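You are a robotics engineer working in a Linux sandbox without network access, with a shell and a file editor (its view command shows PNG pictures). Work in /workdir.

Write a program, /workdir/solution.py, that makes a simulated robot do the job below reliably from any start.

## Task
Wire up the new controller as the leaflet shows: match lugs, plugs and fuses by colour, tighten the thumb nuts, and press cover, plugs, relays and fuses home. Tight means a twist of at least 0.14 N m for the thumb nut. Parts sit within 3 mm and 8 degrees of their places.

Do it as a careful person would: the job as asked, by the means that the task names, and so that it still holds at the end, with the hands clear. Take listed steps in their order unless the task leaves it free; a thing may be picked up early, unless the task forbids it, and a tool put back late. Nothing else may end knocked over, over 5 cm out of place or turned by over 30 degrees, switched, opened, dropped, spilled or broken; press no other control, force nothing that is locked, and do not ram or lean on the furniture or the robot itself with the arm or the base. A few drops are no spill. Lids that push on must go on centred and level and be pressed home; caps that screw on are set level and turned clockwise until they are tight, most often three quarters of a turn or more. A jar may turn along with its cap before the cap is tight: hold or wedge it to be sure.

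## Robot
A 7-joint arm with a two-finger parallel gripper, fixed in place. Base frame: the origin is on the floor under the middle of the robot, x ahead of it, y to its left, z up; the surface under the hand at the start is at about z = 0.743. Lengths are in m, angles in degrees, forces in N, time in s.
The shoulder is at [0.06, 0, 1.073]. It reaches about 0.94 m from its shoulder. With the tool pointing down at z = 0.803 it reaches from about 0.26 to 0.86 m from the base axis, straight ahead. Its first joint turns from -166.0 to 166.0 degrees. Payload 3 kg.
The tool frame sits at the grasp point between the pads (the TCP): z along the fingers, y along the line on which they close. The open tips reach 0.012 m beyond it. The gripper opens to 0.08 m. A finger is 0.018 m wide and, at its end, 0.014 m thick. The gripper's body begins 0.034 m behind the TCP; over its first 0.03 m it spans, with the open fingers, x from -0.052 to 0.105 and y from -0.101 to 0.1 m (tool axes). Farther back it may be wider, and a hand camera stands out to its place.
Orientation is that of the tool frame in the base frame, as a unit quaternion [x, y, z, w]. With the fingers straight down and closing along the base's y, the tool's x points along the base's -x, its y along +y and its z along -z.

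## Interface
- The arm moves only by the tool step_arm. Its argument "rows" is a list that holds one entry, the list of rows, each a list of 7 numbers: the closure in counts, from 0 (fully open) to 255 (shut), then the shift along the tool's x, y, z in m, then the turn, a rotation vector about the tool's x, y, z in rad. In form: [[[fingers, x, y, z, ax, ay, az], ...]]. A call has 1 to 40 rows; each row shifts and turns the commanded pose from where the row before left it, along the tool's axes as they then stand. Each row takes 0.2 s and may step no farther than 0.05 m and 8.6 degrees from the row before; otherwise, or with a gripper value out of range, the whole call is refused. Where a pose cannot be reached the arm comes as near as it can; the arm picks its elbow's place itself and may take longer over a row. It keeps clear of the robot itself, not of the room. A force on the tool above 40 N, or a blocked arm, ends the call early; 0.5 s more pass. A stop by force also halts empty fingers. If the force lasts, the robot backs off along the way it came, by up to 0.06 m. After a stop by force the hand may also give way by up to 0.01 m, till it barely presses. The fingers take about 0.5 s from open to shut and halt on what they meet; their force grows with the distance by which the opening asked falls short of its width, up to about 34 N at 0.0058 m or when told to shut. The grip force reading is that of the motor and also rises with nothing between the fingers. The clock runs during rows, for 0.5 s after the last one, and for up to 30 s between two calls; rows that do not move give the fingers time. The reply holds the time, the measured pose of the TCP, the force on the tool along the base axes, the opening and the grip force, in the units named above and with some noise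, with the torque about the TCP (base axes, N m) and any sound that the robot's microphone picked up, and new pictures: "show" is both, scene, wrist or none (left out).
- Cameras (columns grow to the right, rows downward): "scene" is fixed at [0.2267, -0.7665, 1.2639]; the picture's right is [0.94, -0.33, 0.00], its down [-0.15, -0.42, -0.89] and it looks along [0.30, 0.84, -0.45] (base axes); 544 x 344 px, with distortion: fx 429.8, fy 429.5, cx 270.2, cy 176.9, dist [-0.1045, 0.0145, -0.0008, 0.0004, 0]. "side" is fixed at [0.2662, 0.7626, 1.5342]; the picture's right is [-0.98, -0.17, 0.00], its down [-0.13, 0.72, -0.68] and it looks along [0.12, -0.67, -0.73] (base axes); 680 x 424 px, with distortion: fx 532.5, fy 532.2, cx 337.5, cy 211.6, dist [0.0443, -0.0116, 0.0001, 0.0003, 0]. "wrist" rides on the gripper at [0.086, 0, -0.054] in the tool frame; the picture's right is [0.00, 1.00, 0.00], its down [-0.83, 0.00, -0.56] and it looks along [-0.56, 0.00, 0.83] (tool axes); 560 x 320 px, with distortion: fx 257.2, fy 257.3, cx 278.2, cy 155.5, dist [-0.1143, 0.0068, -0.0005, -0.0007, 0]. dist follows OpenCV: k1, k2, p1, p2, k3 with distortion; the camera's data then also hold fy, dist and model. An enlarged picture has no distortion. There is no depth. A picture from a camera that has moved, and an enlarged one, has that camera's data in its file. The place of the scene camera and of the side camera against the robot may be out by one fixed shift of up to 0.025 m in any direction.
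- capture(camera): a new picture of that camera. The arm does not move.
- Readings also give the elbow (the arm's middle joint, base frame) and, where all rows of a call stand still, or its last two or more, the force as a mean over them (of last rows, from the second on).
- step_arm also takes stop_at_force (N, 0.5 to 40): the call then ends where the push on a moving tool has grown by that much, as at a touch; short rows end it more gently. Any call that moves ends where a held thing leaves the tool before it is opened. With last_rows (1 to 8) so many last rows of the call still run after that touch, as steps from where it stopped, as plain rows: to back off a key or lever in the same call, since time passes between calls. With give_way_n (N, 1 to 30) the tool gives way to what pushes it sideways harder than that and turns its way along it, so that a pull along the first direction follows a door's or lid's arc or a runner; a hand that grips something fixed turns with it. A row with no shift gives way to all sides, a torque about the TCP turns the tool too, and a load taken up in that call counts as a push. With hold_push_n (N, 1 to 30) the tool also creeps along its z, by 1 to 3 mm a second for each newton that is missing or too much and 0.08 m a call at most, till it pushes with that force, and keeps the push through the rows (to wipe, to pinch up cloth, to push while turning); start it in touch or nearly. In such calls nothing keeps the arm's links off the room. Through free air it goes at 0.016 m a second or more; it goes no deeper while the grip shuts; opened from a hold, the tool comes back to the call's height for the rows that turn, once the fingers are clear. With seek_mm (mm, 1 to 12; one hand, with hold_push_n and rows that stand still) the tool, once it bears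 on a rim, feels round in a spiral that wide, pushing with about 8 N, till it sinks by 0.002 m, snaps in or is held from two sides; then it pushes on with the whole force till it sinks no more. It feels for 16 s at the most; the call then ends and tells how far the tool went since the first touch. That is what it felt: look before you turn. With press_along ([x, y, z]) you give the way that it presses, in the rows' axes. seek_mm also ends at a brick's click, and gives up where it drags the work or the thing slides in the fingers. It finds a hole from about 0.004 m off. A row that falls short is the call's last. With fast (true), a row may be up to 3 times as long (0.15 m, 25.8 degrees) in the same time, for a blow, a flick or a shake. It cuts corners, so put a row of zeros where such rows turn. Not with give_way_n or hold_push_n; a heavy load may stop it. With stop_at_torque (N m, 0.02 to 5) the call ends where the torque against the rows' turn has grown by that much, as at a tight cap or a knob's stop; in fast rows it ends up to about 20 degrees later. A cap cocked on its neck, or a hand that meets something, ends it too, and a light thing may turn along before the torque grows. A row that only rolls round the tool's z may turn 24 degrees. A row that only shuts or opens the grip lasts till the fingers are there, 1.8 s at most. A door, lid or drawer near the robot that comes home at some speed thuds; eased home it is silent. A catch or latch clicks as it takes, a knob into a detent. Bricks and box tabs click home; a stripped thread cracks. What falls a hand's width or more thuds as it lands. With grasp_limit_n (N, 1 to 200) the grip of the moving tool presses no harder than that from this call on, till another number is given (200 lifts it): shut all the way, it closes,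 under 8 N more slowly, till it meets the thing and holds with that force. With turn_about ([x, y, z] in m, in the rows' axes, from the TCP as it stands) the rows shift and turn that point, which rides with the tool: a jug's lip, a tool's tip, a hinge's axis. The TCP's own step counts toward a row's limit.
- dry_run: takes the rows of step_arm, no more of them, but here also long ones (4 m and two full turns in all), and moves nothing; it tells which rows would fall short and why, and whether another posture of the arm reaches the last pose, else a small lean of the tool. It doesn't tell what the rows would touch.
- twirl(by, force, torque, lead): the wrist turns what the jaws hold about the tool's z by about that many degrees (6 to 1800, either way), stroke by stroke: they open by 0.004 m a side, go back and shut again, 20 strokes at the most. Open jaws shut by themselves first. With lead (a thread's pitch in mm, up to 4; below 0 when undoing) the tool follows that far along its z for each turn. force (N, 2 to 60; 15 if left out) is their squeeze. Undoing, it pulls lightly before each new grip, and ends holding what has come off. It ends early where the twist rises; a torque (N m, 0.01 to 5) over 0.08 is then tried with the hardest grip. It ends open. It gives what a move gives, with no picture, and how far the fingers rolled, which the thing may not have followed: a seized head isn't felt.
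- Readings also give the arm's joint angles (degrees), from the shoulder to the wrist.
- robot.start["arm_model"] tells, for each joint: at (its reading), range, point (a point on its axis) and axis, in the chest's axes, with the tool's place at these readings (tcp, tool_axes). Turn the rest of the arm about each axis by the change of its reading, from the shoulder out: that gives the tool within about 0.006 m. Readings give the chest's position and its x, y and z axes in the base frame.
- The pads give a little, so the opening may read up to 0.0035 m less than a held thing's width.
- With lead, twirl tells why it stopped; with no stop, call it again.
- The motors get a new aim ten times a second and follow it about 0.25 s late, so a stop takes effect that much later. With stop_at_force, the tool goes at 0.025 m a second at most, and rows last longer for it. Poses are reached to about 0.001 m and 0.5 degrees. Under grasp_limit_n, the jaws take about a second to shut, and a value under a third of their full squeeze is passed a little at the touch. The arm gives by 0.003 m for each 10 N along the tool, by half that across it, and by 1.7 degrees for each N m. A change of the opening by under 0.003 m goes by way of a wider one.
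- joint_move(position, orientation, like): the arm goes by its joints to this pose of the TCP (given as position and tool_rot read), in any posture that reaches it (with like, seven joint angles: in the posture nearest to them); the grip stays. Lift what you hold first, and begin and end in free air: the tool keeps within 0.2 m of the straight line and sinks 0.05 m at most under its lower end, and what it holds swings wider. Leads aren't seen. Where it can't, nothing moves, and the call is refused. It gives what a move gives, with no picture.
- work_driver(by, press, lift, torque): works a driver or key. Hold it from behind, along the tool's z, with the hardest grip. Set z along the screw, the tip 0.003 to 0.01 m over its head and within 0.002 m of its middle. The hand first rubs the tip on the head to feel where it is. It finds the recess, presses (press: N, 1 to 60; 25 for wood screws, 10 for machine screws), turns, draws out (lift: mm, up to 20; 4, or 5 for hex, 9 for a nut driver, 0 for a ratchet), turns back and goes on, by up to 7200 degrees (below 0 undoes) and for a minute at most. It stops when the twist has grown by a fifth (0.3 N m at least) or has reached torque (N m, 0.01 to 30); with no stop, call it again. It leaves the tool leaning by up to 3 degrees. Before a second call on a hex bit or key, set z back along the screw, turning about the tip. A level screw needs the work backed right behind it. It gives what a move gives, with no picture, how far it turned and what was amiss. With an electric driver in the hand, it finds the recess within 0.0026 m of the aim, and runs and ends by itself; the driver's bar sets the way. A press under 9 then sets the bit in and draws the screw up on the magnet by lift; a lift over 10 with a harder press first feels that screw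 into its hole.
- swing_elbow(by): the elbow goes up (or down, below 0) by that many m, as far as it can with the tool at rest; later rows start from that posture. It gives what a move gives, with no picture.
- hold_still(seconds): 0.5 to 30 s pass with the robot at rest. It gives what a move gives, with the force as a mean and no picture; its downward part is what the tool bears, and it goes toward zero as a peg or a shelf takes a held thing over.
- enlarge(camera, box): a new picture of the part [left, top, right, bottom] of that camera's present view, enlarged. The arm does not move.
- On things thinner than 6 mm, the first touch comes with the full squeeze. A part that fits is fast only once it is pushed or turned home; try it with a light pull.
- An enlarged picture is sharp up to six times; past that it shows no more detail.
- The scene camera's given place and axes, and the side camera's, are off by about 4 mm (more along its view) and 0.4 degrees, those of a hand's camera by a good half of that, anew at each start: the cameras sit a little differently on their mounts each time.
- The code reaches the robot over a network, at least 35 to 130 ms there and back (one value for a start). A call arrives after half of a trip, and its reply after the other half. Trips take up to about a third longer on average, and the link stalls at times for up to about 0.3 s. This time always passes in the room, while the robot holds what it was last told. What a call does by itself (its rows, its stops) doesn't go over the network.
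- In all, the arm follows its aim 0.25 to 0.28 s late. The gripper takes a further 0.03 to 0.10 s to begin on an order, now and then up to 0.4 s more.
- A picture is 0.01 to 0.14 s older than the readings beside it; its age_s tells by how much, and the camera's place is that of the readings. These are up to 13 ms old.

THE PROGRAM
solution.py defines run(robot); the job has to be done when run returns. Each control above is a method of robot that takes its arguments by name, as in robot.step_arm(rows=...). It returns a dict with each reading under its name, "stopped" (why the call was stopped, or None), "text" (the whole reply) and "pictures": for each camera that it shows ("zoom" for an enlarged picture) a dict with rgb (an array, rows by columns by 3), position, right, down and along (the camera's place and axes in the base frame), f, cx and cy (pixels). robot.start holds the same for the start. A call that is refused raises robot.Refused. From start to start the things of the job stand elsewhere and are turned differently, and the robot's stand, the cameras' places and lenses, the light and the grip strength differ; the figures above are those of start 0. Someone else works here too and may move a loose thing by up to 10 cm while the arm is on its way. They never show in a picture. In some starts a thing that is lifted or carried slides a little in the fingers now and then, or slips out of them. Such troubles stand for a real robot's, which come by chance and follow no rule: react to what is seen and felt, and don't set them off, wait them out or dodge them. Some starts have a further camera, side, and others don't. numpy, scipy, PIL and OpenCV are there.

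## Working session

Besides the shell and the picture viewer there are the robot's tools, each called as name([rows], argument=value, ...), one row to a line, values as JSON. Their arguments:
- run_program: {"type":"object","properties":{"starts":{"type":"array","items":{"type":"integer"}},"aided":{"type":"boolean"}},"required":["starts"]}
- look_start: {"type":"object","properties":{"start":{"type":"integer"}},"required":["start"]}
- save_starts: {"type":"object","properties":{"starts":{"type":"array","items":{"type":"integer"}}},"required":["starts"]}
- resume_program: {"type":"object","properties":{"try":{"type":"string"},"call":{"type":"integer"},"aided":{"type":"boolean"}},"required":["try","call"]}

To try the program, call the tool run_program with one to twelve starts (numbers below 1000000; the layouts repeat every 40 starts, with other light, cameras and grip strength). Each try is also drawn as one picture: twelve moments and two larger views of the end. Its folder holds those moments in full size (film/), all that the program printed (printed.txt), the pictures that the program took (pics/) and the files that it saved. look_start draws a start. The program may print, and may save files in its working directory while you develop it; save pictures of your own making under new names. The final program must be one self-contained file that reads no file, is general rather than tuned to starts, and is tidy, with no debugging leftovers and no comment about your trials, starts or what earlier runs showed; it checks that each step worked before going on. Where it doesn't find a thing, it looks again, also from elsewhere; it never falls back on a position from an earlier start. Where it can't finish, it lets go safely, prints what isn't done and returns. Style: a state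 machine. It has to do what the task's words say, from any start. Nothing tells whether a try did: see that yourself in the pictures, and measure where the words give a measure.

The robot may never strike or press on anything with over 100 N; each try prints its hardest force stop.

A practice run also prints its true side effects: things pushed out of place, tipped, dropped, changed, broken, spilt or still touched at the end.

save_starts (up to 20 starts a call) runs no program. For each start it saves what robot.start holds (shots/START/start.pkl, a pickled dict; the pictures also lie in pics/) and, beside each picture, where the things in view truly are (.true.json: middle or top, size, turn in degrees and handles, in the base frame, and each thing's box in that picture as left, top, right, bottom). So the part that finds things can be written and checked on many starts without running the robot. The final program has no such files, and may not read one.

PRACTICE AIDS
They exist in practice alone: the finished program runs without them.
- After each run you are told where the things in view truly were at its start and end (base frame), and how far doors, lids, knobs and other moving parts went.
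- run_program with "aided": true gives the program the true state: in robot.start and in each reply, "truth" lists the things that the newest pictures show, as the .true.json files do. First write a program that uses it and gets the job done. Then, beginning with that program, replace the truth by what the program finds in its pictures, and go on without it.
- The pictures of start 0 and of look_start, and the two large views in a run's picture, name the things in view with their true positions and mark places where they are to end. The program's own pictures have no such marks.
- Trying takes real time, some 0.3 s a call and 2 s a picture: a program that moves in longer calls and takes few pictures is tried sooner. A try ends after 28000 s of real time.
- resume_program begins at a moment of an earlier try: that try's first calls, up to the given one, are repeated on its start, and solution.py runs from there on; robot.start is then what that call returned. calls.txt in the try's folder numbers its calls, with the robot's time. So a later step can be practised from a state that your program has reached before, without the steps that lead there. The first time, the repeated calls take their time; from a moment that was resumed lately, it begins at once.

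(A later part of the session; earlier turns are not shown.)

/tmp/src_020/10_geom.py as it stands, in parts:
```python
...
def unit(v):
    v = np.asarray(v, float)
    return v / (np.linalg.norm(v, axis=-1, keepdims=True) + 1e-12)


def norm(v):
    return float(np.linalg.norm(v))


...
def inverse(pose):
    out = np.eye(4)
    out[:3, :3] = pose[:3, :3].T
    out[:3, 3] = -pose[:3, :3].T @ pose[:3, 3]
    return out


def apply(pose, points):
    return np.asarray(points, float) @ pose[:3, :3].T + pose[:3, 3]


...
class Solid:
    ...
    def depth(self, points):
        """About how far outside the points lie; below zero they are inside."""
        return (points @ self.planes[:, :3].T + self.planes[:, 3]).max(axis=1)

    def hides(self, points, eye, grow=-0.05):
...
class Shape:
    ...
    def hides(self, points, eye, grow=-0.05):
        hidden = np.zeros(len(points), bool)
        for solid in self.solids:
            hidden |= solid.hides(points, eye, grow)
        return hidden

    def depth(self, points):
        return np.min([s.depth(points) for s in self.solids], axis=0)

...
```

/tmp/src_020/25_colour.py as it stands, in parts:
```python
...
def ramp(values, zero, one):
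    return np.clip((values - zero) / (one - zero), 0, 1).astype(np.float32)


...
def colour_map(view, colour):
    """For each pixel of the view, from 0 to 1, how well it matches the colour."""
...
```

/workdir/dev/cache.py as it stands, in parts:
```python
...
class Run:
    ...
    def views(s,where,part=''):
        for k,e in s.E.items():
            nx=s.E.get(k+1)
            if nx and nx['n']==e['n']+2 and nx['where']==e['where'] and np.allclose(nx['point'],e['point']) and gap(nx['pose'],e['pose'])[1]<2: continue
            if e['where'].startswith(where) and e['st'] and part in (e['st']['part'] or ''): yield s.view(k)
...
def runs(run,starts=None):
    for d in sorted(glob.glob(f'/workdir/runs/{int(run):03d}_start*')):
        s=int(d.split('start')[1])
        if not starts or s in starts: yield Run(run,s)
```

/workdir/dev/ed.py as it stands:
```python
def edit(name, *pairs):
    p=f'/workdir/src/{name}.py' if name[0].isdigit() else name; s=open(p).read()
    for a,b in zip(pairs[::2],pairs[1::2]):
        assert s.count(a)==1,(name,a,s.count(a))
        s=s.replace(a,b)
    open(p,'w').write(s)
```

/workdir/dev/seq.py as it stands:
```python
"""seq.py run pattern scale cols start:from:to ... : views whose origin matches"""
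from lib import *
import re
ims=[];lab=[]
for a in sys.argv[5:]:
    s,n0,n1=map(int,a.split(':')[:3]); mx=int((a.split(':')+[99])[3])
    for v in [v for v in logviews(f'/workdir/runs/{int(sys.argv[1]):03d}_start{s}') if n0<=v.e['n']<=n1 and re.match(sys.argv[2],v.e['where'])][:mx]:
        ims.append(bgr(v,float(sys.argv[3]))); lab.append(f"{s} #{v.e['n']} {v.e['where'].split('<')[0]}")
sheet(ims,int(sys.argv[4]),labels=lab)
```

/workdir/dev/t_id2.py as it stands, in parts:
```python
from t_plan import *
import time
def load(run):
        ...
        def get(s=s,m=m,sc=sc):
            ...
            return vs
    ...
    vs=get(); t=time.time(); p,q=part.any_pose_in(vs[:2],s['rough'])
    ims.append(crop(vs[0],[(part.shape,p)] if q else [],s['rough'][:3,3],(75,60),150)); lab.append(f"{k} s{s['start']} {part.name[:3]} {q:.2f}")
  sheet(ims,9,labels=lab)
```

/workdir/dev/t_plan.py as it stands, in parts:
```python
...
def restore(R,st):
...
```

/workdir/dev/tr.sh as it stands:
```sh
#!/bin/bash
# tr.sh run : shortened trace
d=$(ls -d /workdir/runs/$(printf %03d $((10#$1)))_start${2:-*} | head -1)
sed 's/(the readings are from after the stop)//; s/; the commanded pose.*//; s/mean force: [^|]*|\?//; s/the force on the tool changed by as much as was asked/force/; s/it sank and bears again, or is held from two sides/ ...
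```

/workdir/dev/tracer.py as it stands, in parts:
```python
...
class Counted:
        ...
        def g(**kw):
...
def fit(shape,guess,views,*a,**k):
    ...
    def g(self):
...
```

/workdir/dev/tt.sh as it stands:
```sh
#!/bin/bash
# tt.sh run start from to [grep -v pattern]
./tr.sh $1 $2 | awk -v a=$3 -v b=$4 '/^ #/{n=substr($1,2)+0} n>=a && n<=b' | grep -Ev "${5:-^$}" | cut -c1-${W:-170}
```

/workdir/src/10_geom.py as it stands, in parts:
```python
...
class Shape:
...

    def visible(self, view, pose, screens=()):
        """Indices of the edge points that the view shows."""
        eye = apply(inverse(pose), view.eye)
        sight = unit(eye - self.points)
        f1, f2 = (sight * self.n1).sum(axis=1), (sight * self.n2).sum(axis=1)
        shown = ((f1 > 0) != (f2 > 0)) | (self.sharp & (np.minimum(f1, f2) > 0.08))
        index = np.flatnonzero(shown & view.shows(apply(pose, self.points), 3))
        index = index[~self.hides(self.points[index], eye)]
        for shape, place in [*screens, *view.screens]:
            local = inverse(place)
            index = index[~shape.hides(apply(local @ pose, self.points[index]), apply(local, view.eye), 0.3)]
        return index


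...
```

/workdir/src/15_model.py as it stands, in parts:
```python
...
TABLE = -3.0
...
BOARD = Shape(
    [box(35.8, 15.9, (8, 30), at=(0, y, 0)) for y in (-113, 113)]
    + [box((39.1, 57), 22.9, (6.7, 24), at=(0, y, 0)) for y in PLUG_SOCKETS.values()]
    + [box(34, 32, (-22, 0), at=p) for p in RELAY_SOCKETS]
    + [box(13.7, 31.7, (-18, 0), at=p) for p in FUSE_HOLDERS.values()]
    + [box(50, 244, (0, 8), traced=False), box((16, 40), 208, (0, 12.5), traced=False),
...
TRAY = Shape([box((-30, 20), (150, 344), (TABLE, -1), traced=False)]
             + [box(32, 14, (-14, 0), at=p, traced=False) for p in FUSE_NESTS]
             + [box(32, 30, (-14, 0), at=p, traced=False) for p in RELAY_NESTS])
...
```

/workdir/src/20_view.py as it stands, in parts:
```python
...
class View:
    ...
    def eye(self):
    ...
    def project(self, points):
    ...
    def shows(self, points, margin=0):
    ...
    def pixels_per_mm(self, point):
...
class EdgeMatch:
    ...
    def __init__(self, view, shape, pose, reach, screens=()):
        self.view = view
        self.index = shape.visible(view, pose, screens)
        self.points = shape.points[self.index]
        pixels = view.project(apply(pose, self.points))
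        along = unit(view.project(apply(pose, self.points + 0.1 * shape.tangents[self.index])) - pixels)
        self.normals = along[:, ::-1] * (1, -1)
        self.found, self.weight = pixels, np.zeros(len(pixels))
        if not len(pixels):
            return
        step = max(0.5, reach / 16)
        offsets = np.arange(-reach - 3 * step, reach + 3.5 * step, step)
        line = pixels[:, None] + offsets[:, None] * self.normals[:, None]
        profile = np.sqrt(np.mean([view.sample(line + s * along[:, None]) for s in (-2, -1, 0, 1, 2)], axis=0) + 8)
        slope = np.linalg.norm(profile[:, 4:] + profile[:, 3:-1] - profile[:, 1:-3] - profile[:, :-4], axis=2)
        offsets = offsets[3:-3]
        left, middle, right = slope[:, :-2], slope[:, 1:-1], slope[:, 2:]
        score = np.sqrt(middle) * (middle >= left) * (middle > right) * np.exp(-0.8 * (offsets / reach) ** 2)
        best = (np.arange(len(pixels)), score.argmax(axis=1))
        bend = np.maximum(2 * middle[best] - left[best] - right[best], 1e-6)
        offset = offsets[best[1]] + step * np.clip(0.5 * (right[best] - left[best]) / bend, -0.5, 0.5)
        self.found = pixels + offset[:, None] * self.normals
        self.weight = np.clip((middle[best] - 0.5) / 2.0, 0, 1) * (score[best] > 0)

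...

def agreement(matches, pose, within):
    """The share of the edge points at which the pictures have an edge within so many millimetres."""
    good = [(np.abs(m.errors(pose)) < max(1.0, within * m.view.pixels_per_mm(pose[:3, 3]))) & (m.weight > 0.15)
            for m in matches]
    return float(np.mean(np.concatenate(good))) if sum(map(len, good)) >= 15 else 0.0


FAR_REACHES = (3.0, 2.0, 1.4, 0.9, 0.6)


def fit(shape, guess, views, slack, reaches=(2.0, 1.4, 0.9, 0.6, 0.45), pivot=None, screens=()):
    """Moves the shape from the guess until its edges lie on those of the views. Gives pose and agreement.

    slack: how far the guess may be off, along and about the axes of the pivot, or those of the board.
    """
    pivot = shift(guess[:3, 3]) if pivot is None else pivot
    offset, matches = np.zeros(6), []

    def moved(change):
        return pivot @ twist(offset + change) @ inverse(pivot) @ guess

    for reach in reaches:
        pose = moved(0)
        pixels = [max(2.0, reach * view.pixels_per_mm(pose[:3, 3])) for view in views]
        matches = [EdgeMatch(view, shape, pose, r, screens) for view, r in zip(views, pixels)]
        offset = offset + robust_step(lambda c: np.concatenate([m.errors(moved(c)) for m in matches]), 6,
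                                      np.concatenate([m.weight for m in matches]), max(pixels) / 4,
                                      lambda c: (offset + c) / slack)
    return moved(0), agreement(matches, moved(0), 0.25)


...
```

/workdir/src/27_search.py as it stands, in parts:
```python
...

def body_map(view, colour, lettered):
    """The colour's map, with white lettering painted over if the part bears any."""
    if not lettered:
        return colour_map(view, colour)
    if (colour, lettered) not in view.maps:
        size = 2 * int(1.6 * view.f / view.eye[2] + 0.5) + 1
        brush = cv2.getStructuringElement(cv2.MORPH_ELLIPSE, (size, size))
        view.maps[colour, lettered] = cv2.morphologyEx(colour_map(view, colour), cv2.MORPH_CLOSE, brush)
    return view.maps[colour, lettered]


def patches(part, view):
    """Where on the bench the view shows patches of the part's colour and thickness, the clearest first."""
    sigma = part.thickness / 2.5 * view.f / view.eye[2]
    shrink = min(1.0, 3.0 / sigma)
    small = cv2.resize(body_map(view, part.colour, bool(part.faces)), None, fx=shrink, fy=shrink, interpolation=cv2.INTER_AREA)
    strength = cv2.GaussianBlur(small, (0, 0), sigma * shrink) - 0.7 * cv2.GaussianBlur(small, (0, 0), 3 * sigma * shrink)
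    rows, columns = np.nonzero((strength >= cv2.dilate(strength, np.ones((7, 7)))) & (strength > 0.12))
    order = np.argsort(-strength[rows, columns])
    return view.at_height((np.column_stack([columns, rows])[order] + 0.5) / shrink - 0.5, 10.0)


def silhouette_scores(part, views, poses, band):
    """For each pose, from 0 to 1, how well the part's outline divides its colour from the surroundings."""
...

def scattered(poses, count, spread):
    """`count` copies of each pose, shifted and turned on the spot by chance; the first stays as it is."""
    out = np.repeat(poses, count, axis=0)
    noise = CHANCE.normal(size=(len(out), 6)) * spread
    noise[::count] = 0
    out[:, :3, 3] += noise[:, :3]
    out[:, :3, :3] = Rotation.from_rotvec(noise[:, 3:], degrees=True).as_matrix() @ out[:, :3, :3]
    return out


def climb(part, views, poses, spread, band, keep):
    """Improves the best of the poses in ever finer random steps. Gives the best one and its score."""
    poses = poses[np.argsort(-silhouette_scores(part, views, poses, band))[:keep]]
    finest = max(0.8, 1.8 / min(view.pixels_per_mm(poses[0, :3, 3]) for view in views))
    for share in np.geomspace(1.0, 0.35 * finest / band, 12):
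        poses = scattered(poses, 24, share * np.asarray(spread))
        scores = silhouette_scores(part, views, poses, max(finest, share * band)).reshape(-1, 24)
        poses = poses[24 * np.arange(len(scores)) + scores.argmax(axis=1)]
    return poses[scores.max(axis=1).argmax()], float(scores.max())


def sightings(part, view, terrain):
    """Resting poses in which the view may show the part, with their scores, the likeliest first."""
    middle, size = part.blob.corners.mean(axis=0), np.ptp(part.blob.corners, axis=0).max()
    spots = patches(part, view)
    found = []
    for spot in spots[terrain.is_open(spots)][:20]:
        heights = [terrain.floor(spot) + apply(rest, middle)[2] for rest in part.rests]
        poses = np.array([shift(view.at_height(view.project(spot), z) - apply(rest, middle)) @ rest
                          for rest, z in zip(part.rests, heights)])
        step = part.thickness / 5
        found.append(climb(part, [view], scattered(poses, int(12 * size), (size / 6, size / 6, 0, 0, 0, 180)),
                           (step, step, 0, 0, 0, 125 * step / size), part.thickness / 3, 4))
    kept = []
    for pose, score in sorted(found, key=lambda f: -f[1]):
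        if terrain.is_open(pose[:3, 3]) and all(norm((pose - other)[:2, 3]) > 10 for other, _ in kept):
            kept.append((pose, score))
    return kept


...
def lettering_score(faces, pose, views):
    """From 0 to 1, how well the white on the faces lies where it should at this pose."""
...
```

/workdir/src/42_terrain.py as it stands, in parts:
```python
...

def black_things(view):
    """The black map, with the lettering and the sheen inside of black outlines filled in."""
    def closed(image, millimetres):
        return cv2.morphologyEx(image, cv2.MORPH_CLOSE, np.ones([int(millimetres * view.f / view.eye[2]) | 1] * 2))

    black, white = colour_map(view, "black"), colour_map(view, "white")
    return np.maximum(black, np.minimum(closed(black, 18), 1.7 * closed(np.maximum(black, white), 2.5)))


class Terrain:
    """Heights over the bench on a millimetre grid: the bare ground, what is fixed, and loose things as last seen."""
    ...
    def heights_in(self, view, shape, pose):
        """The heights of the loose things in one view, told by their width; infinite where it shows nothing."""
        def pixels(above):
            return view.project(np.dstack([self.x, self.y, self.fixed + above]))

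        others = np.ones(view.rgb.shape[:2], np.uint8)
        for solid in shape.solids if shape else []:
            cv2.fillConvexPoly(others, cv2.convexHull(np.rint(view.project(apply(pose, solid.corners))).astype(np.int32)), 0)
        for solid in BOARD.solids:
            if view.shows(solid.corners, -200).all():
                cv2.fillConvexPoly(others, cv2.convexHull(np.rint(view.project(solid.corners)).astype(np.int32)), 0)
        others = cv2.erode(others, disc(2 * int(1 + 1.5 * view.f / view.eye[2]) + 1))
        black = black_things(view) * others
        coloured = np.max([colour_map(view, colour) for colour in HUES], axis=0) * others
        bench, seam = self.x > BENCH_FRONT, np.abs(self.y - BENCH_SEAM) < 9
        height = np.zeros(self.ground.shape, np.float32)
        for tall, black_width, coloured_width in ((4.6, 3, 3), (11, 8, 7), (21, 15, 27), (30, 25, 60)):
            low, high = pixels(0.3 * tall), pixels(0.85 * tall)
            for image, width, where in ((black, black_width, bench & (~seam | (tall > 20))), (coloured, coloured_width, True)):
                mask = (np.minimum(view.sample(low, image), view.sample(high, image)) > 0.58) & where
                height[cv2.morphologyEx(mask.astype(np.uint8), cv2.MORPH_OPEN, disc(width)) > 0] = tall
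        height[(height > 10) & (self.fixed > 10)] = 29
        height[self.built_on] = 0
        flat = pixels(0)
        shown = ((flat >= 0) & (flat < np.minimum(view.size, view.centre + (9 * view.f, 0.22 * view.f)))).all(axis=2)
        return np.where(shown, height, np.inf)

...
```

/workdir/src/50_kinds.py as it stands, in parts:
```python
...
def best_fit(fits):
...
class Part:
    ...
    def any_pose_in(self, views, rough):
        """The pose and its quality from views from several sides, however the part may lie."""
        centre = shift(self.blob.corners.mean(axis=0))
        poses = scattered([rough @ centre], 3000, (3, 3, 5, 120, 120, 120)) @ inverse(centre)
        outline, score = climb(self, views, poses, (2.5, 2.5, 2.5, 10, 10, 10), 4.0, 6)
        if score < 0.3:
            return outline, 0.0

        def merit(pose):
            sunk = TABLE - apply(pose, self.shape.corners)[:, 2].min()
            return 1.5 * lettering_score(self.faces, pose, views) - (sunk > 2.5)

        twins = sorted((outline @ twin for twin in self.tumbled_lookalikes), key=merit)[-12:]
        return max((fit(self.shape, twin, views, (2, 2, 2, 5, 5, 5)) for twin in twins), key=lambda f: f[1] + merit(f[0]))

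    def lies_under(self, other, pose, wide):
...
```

View /tmp/m.png

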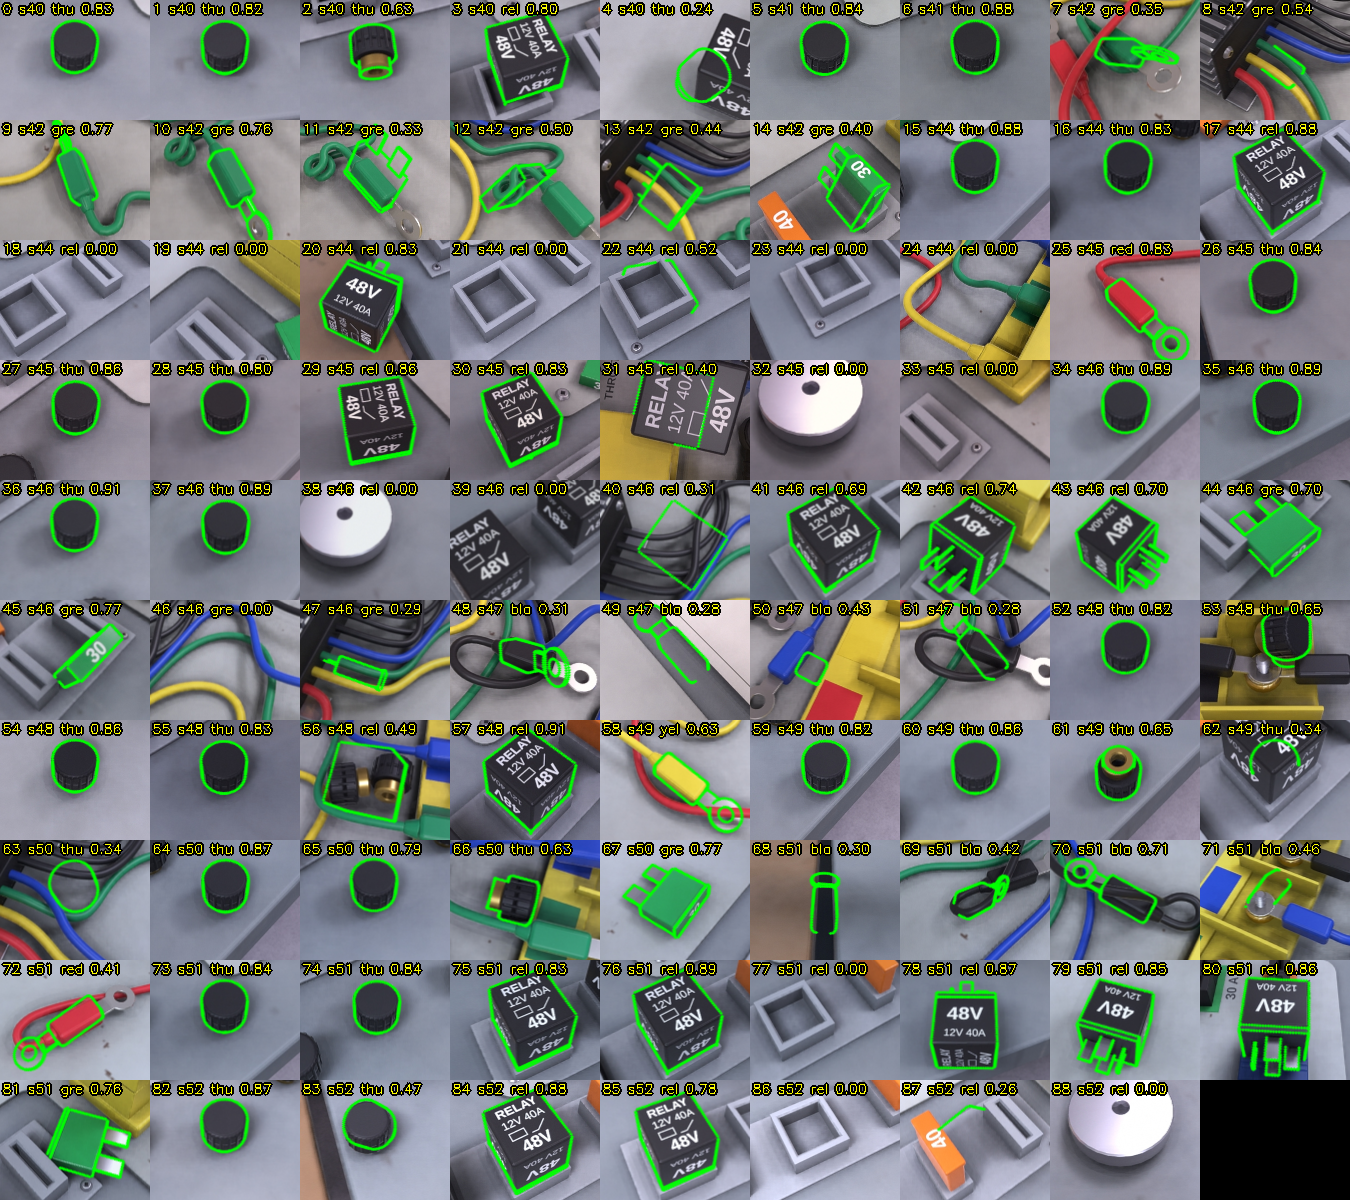

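```bash
cd /workdir/dev && cp -r ../src /tmp/src_021 && python - <<'E'
from ed import edit
edit('27_search','''def body_map(view, colour, lettered):
    """The colour's map, with white lettering painted over if the part bears any."""
    if not lettered:
        return colour_map(view, colour)
    if (colour, lettered) not in view.maps:
        size = 2 * int(1.6 * view.f / view.eye[2] + 0.5) + 1
        brush = cv2.getStructuringElement(cv2.MORPH_ELLIPSE, (size, size))
        view.maps[colour, lettered] = cv2.morphologyEx(colour_map(view, colour), cv2.MORPH_CLOSE, brush)
    return view.maps[colour, lettered]
''','''def body_map(view, colour, lettered):
    """The colour's map, with white lettering and sheen painted over if the part bears any."""
    def closed(image, millimetres):
        return cv2.morphologyEx(image, cv2.MORPH_CLOSE, np.ones([int(millimetres * view.f / view.eye[2]) | 1] * 2))

    plain = colour_map(view, colour)
    if lettered and (colour, lettered) not in view.maps:
        filled = np.minimum(closed(plain, 18), 1.7 * closed(np.maximum(plain, colour_map(view, "white")), 2.5))
        view.maps[colour, lettered] = np.maximum(closed(plain, 3), filled)
    return view.maps[colour, lettered] if lettered else plain


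def edge_map(view, blur):
    """The view's edges, spread over some pixels, as vectors at twice their angle."""
    if ("edges", blur) not in view.maps:
        image = np.sqrt(cv2.GaussianBlur(view.rgb, (0, 0), 1.0) + 8)
        gx, gy = cv2.Sobel(image, -1, 1, 0, scale=0.125), cv2.Sobel(image, -1, 0, 1, scale=0.125)
        doubled = np.dstack([(gy * gy - gx * gx).sum(axis=2), -2 * (gx * gy).sum(axis=2)])
        doubled = unit(doubled) * ramp(np.linalg.norm(doubled, axis=2, keepdims=True) ** 0.5, 0.08, 0.35)
        view.maps["edges", blur] = cv2.GaussianBlur(doubled.astype(np.float32), (0, 0), blur) * np.float32(np.hypot(1, blur / 2.5))
    return view.maps["edges", blur]
''',
'''def scattered(poses''','''def edge_scores(shape, views, poses, band):
    """For each pose, up to 1, how well the shape's edges run along those of the views."""
    some = slice(None, None, 1 + len(shape.points) // 600)
    points, total = shape.points[some], 0.0
    for view in views:
        eyes = np.einsum("nji,nj->ni", poses[:, :3, :3], view.eye - poses[:, :3, 3])
        front1, front2 = (eyes @ n[some].T > (points * n[some]).sum(axis=1) for n in (shape.n1, shape.n2))
        i, j = np.nonzero((front1 != front2) | (front1 & shape.sharp[some]))
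        pixels, ahead = (view.project(np.einsum("nij,nj->ni", poses[i, :3, :3], p[j]) + poses[i, :3, 3])
                         for p in (points, points + 0.1 * shape.tangents[some]))
        (tx, ty), (column, row) = unit(ahead - pixels).T, np.clip(np.rint(pixels), 0, view.size - 1).astype(int).T
        edges = edge_map(view, 2 ** int(np.log2(max(1.0, 0.7 * band * view.pixels_per_mm(poses[0, :3, 3])))))[row, column]
        along = np.clip(edges[:, 0] * (tx * tx - ty * ty) + edges[:, 1] * 2 * tx * ty, 0, 1)
        total = total + np.bincount(i, along, len(poses)) / (np.bincount(i, None, len(poses)) + 5)
    return total / len(views)


def scattered(poses''',
'''def climb(part, views, poses, spread, band, keep):
    """Improves the best of the poses in ever finer random steps. Gives the best one and its score."""
    poses = poses[np.argsort(-silhouette_scores(part, views, poses, band))[:keep]]
    finest = max(0.8, 1.8 / min(view.pixels_per_mm(poses[0, :3, 3]) for view in views))
    for share in np.geomspace(1.0, 0.35 * finest / band, 12):
        poses = scattered(poses, 24, share * np.asarray(spread))
        scores = silhouette_scores(part, views, poses, max(finest, share * band)).reshape(-1, 24)
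        poses = poses[24 * np.arange(len(scores)) + scores.argmax(axis=1)]
    return poses[scores.max(axis=1).argmax()], float(scores.max())
''','''def climb(part, views, poses, spread, band, keep, by_edges=False):
    """Improves the best few of the poses in ever finer random steps. Gives them with their scores, the best first."""
    def judged(width):
        scores = silhouette_scores(part, views, poses, width)
        return 0.4 * scores + edge_scores(part.shape, views, poses, width) if by_edges else scores

    poses = poses[np.argsort(-judged(band))[:keep]]
    finest = max(0.8, 1.8 / min(view.pixels_per_mm(poses[0, :3, 3]) for view in views))
    for share in np.geomspace(1.0, 0.35 * finest / band, 12):
        poses = scattered(poses, 24, share * np.asarray(spread))
        poses = poses[np.arange(0, len(poses), 24) + judged(max(finest, share * band)).reshape(-1, 24).argmax(axis=1)]
    return sorted(zip(poses, judged(finest)), key=lambda found: -found[1])
''',
'''125 * step / size), part.thickness / 3, 4))''','''125 * step / size), part.thickness / 3, 4)[0])''')
edit('42_terrain','''def black_things(view):
    """The black map, with the lettering and the sheen inside of black outlines filled in."""
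    def closed(image, millimetres):
        return cv2.morphologyEx(image, cv2.MORPH_CLOSE, np.ones([int(millimetres * view.f / view.eye[2]) | 1] * 2))

    black, white = colour_map(view, "black"), colour_map(view, "white")
    return np.maximum(black, np.minimum(closed(black, 18), 1.7 * closed(np.maximum(black, white), 2.5)))


''','','black = black_things(view) * others','black = body_map(view, "black", lettered=True) * others')
edit('20_view','''        self.index = shape.visible(view, pose, screens)
        self.points = shape.points[self.index]
''','''        facing = shape.facing(view, pose)
        self.index, self.most = shape.visible(view, pose, screens, facing), len(facing)
        self.points = shape.points[self.index]
''','''    return float(np.mean(np.concatenate(good))) if sum(map(len, good)) >= 15 else 0.0
''','''    return sum(g.sum() for g in good) / max(sum(map(len, good)), least * sum(m.most for m in matches), 30)
''','def agreement(matches, pose, within):\n    """The share of the edge points at which the pictures have an edge within so many millimetres."""',
'''def agreement(matches, pose, within, least=0.0):
    """The share of the visible edge points at which the pictures have an edge within so many millimetres.

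    It is lower if less than the share `least` of the shape is in sight.
    """''','agreement(matches, moved(0), 0.25)','agreement(matches, moved(0), 0.25, 0.55)')
edit('10_geom','''    def visible(self, view, pose, screens=()):
        """Indices of the edge points that the view shows."""
        eye''','''    def facing(self, view, pose):
        """Indices of the edge points that the view would show if nothing stood in front of the shape."""
        eye''','''        index = index[~self.hides(self.points[index], eye)]
''','''        return index[~self.hides(self.points[index], eye)]

    def visible(self, view, pose, screens=(), facing=None):
        """Indices of the edge points that the view shows."""
        index = self.facing(view, pose) if facing is None else facing
''')
edit('50_kinds','''        poses = scattered([rough @ centre], 3000, (3, 3, 5, 120, 120, 120)) @ inverse(centre)
        outline, score = climb(self, views, poses, (2.5, 2.5, 2.5, 10, 10, 10), 4.0, 6)
        if score < 0.3:
            return outline, 0.0

        def merit(pose):
            sunk = TABLE - apply(pose, self.shape.corners)[:, 2].min()
            return 1.5 * lettering_score(self.faces, pose, views) - (sunk > 2.5)

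        twins = sorted((outline @ twin for twin in self.tumbled_lookalikes), key=merit)[-12:]
        return max((fit(self.shape, twin, views, (2, 2, 2, 5, 5, 5)) for twin in twins), key=lambda f: f[1] + merit(f[0]))
''','''        poses = np.vstack([scattered([rough @ centre], 2500, spread) for spread in ((4, 4, 6, 120, 120, 120), (6, 6, 5, 10, 10, 60))])
        outlines = climb(self, views, poses @ inverse(centre), (2.5, 2.5, 2.5, 10, 10, 10), 4.0, 10)
        if outlines[0][1] < 0.3:
            return rough, 0.0
        poses = scattered([pose @ twin for pose, _ in [*outlines, (rough, 0)] for twin in self.tumbled_lookalikes],
                          600 // len(self.tumbled_lookalikes), (3, 3, 3, 10, 10, 14))
        found = climb(self, views, poses, (1.5, 1.5, 1.5, 5, 5, 5), 2.5, 20, by_edges=True)

        def merit(pose):
            sunk = TABLE - apply(pose, self.shape.corners)[:, 2].min()
            return 1.5 * lettering_score(self.faces, pose, views) - (sunk > 2.5)

        twins = sorted((found[0][0] @ twin for twin in self.tumbled_lookalikes), key=merit, reverse=True)[:12]
        pose, quality = max((fit(self.shape, twin, views, (2, 2, 2, 5, 5, 5)) for twin in twins), key=lambda f: f[1] + merit(f[0]))
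        return pose, min(quality, 0.2 + silhouette_scores(self, views, pose[None], 1.5)[0])
''')
E
sed -i 's/{q:.2f}")/{q:.2f}".replace(" s"," ").replace("0.",".")+f" {silhouette_scores(part,vs[:2],p[None],1.5)[0]:.2f}"[2:])/' t_id2.py
time python t_id2.py 21 '' 2 4 7 8 9 10 11 12 13 14 22 25 31 39 40 41 42 44 45 47 48 49 50 51 53 56 58 61 62 63 66 68 69 70 71 72 83 85 87 81 3 65 43 80 0
```

```text
real	1m21.559s
user	2m19.495s
sys	0m5.306s
```

View /tmp/m.png

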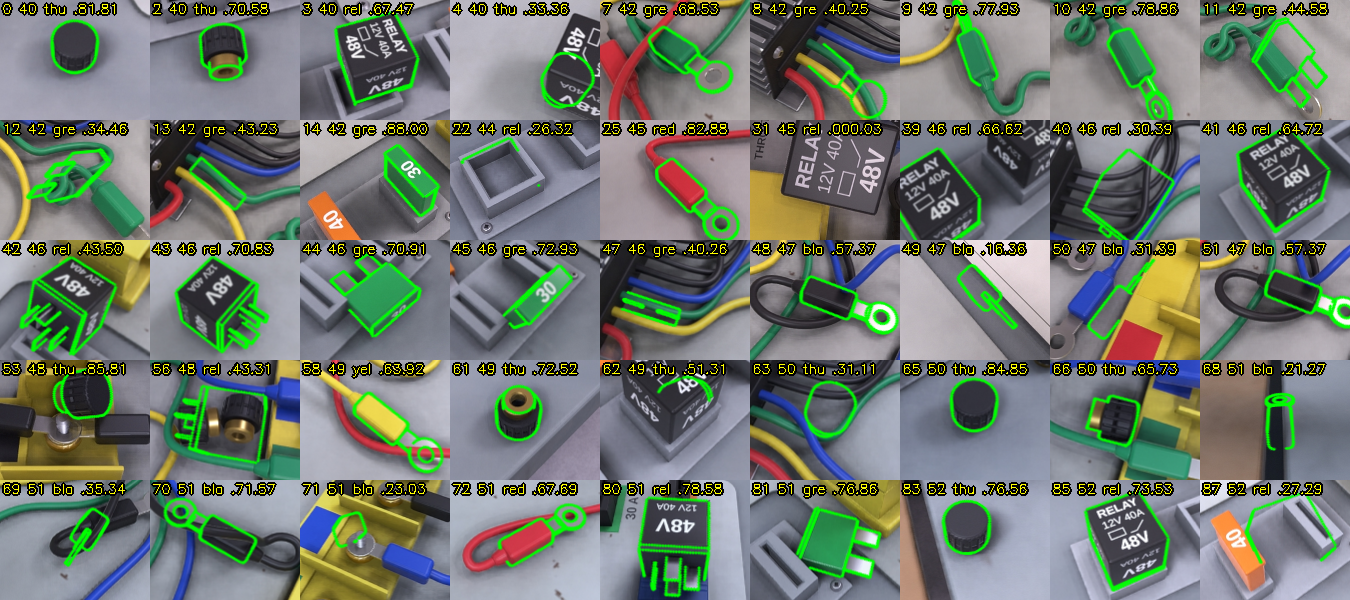

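```bash
cd /workdir/dev && python - <<'E'
from ed import edit
edit('50_kinds','''            sunk = TABLE - apply(pose, self.shape.corners)[:, 2].min()
            return 1.5 * lettering_score(self.faces, pose, views) - (sunk > 2.5)
''','''            return 1.5 * lettering_score(self.faces, pose, views) - self.is_sunk(pose)
''','''        pose, quality = max((fit(self.shape, twin, views, (2, 2, 2, 5, 5, 5)) for twin in twins), key=lambda f: f[1] + merit(f[0]))
        return pose, min(quality, 0.2 + silhouette_scores(self, views, pose[None], 1.5)[0])
''','''        best = max((fit(self.shape, twin, views, LOOSE_SLACK) for twin in twins), key=lambda f: f[1] + merit(f[0]))
        closer, _ = climb(self, views, scattered([best[0]], 6, (1, 1, 1, 2, 2, 2)), (1, 1, 1, 3, 3, 3), 1.2, 6, by_edges=True)[0]
        pose, quality = best_fit([best, *(fit(self.shape, guess, views, LOOSE_SLACK) for guess in (best[0], closer))])
        return pose, 0.0 if self.is_sunk(pose) else min(quality, 0.25 + silhouette_scores(self, views, pose[None], 1.5)[0])

    def is_sunk(self, pose):
        """Whether the pose is impossible because it lies in the bench or in something fixed."""
        middle = apply(pose, self.blob.corners.mean(axis=0, keepdims=True))
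        return apply(pose, self.shape.corners)[:, 2].min() < TABLE - 4 or min(BOARD.depth(middle), TRAY.depth(middle)) < 0
''')
edit('20_view','FAR_REACHES = (3.0, 2.0, 1.4, 0.9, 0.6)\n','FAR_REACHES = (3.0, 2.0, 1.4, 0.9, 0.6)\nLOOSE_SLACK = (2, 2, 2, 5, 5, 5)\n')
E
cat > t_id3.py <<'E'
from t_id2 import *
o=[]
for k,s,part,get in load(sys.argv[1]):
    if str(k) in sys.argv[2:]: vs=get(); o.append(f"{k}:{part.any_pose_in(vs[:2],s['rough'])[1]:.2f}/{part.any_pose_in(vs,s['rough'])[1]:.2f}")
print(' '.join(o))
E
cat > t_rel.py <<'E'
from t_plan import *
for R in runs(21):
    o=[]
    for v in list(R.views('look_around','nut'))[:1]+list(R.views('look_around','relay'))[:2]:
        P,part,T=restore(R,v.e['st']); S=sightings(P['relay 1'],v,T)[:3]
        o.append(' '.join(f"({p[0,3]:.0f},{p[1,3]:.0f}){q:.2f}" for p,q in S))
    print(R.start,' | '.join(o))
E
export OMP_NUM_THREADS=1; python t_id3.py 21 3 39 41 42 43 62 80 85 48 56 11 & python t_rel.py; wait
```

```text
40 (-2,323)0.81 (-3,255)0.61 (-7,155)0.45 | (-2,322)0.76 (-3,257)0.54 (-6,156)0.38
41 (6,328)0.82 (47,264)0.70 (-25,191)0.55
42 (-16,133)0.35 (210,270)0.33 (105,-93)0.26
44 (-1,265)0.81 (-43,386)0.67 (141,316)0.36 | (-2,262)0.83 (-44,387)0.62 (-8,157)0.30 | (-14,255)0.53 (-5,148)0.51 (-25,297)0.36
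45 (95,296)0.62 (28,270)0.35 (-63,328)0.33 | (94,298)0.65 (-24,314)0.52 (40,275)0.45 | (37,279)0.67 (-1,155)0.31 (172,379)0.21
46 (-4,321)0.71 (-5,263)0.50 (-4,136)0.34 | (-1,321)0.72 (-4,263)0.60 (-4,216)0.40 | (-14,164)0.37 (-1,297)0.36 (2,211)0.35
47 
48 (-4,320)0.77 (-4,263)0.58 (-54,333)0.37 | (63,-21)0.62 (-5,173)0.41 (208,299)0.27 | (-2,321)0.75 (-2,262)0.69 (170,279)0.33
49 (-0,264)0.69 (-75,362)0.40 (-8,159)0.34
50 (56,347)0.63 (-14,294)0.59 (-116,186)0.32
51 (-5,320)0.78 (125,267)0.45 (-5,266)0.40 | (-2,321)0.78 (-5,263)0.66 (-2,177)0.28 | (-5,263)0.70 (158,-33)0.48 (-116,285)0.43
52 (-5,321)0.79 (-4,264)0.57 (142,-35)0.37 | (-2,321)0.76 (-2,262)0.71 (0,172)0.30 | (-5,320)0.74 (0,156)0.32 (175,31)0.25
3:0.72/0.71 11:0.42/0.33 39:0.66/0.66 41:0.71/0.76 42:0.70/0.64 43:0.70/0.74 48:0.62/0.34 56:0.36/0.39 62:0.00/0.00 80:0.83/0.81 85:0.78/0.77
```

```bash
cd /workdir/dev && W=130 ./tt.sh 21 41 350 447 'travel<|look<|view |run_down|settle|reach_down|pick_up|approach|pose_in|tighten|^==' | tail -16; echo; W=150 ./tt.sh 21 42 60 340 'travel<|look<|view |settle|reach_down|let_go|^==|fit ' | grep -v "pick_up p\[[^]]* [45][0-9]\.[0-9 ]*\]" | head -30; python seq.py 21 look_around 0.6 4 42:60:340:8
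```

```text
 fit pose_near_stud q0.83 at[23.9 31.6 19.1] x[-0.92 0.39 -0.02] z[-0.09 -0.16 0.98]
 fit identify q0.70 at[-59.5 285.3 -3. ] x[-0.73 -0.69 0. ] z[0. 0. 1.]
 route cost 2.3 w21/30 y28 l0 m42 -> seat y0 l0 m27 coil None
thumb nut on the yellow stud: it is no longer where it was seen
 #363 t596 let_go<let_go_safely p[-59.4 285. 72.6] y28 l0 d[0.1 -0.2 1.5] F[0.9 -0.3 0.3] w29.4/0 
 #364 t597 let_go<let_go_safely p[-59.5 285. 101.3] y28 l0 d[-0. -0.3 0.2] F[-1. -0.2 -0.3] w29.4/0 
 fit pose_near_stud q0.80 at[23.9 31.5 19.1] x[-0.92 0.4 -0.02] z[-0.09 -0.16 0.98]
 fit identify q0.66 at[-65.2 189. -3. ] x[0.99 -0.15 0. ] z[-0. -0. 1.]
 route cost 2.4 w21/30 y168 l-1 m31 -> seat y0 l-0 m27 coil None
 #386 t631 touch<install p[0.1 42.4 50.4] y-0 l1 d[0. 0. 0.] F[4.7 -2.1 -1.2] w19.4/22 stop 3: force
 #387 t632 roll_to<install p[0.1 42.4 50.1] y-86 l1 d[0. 0. 0.] F[0.1 -0.5 3.9] w19.4/22 
 fit turned q0.92 at[24.4 31.6 17.8] moved[-0.3 0.6 -0.4 0.2 0.6 0.4]
 #434 t724 touch<straighten p[42.4 26.7 36.2] y0 l0 d[0. 0. 0.] F[0.7 0.1 0.2] w19.2/0 stop 5: force
 #435 t726 touch<straighten p[42.6 45.1 36.2] y0 l0 d[0.2 -0.5 -0. ] F[-3.6 0. 11.9] w19.7/0 
 #436 t728 straighten<install p[42.5 43. 66. ] y0 l0 d[-0.1 -0.1 -0.2] F[-0.4 0.4 -0.5] w19.4/0 
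 fit turned q0.91 at[24.5 31.5 17.9] moved[-0.2 0.5 -0.3 0.1 0.5 0.5]

green lug: the red lug is in the way
 route cost 17.9 w11/21 y164 l0 m57 -> [269. 147. 6.] y-56 l0 m46 coil -164
 #78 t134 pick_up p[157.8 129. 17. ] y165 l0 d[-0.6 -0.3 -0.4] F[-0.3 -0.1 0.1] w10.9/39 
 #84 t146 touch<set_down p[263.8 157.7 17.3] y-56 l1 d[1.8 0.6 0.9] F[-0.4 -0.6 2.1] w10.9/38 
 route cost 18.4 w11/20 y0 l23 m60 -> [111. 41. 6.] y145 l-0 m50 coil 365
 #101 t178 pick_up p[130.5 111. 21.3] y0 l23 d[0. 0.4 1.2] F[-1.1 0.1 5.1] w14.3/39 
green lug: the fingers do not hold it as planned
 route cost 19.5 w11/25 y13 l13 m60 -> [112. 40. 5.] y157 l-0 m49 coil 353
 #125 t225 unwind<approach p[108.9 52.8 225.9] y11 l0 d[0. 0. 0.] F[-0.6 0.3 1.1] w22.4/0 
 #132 t233 pick_up p[143. 110.3 19. ] y13 l13 d[1.2 -0.4 0.6] F[0.2 0.2 0.3] w9.8/40 
 #139 t243 touch<set_down p[103.7 44.3 20.6] y157 l2 d[0. 0. 0.] F[0.4 0.6 1.8] w9.9/39 stop 6: force
 route cost 19.9 w11/22 y-39 l-3 m46 -> [110. 49. 8.] y180 l-10 m12 coil 218
 #157 t278 pick_up p[102.9 44.8 16.6] y-39 l3 d[1.1 0.7 -0.7] F[-0.4 -0. 0. ] w10.2/39 
 #164 t291 touch<set_down p[110.7 47.8 19.4] y181 l9 d[0. 0. 0.] F[0.2 -0.4 2.5] w10.1/39 stop 7: force
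green lug: the yellow lug is in the way
 route cost 10.5 w11/20 y94 l0 m60 -> [217. 166. 6.] y78 l-0 m56 coil 86
 #183 t328 pick_up p[176.7 175.1 12.6] y93 l0 d[-0.9 0.3 -0.4] F[-0.6 -0.2 -0.4] w11.3/39 
 #190 t336 touch<set_down p[218.9 168. 13.5] y78 l4 d[0. 0. 0.] F[-0.6 0.1 0.8] w11.3/39 stop 7: force
 route cost 19.4 w11/20 y-9 l-8 m37 -> [110. 49. 8.] y211 l-10 m38 coil 369
 #203 t366 unwind<approach p[116.5 -0.2 226.2] y5 l0 d[0. 0. 0.] F[-0.8 -0.3 -0.1] w18.9/0 
 #209 t372 pick_up p[94.9 44.5 17.7] y-9 l8 d[-1.1 0.8 -0.5] F[-0.3 -0.6 0.8] w10.2/39 
 #215 t384 touch<set_down p[110.9 50.4 15.5] y210 l9 d[0. 0. 0.] F[-0.1 0.9 0.5] w10.2/39 stop 7: force
 route cost 18.6 w11/20 y5 l-15 m39 -> [99. 0. 7.] y157 l-10 m26 coil None
 #232 t419 pick_up p[106.8 49.2 20.1] y5 l15 d[-0.7 -1.1 1.2] F[0.1 -0.1 -0.6] w9.9/39 
 #237 t428 touch<set_down p[99.2 -1.6 20.7] y157 l10 d[0. 0. 0.] F[-0.6 0.4 1.7] w9.9/38 stop 7: force
 route cost 15.6 w11/18 y-29 l-17 m22 -> [100. 0. 8.] y0 l10 m50 coil None
 #250 t460 unwind<approach p[117.9 -36. 226.1] y1 l0 d[0. 0. 0.] F[0. 0. -0.3] w17.9/0 
 #256 t467 pick_up p[90.4 5.8 20.1] y-29 l17 d[0.2 -0.2 0.5] F[0.4 0.9 -0.4] w10.2/39 
 #261 t473 touch<set_down p[101. -2. 19.5] y0 l10 d[0. 0. 0.] F[-0.4 -0.1 1.8] w10.2/38 stop 6: force
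 route cost 20.7 w11/22 y166 l16 m32 -> [100. 0. 8.] y162 l-10 m20 coil None
```

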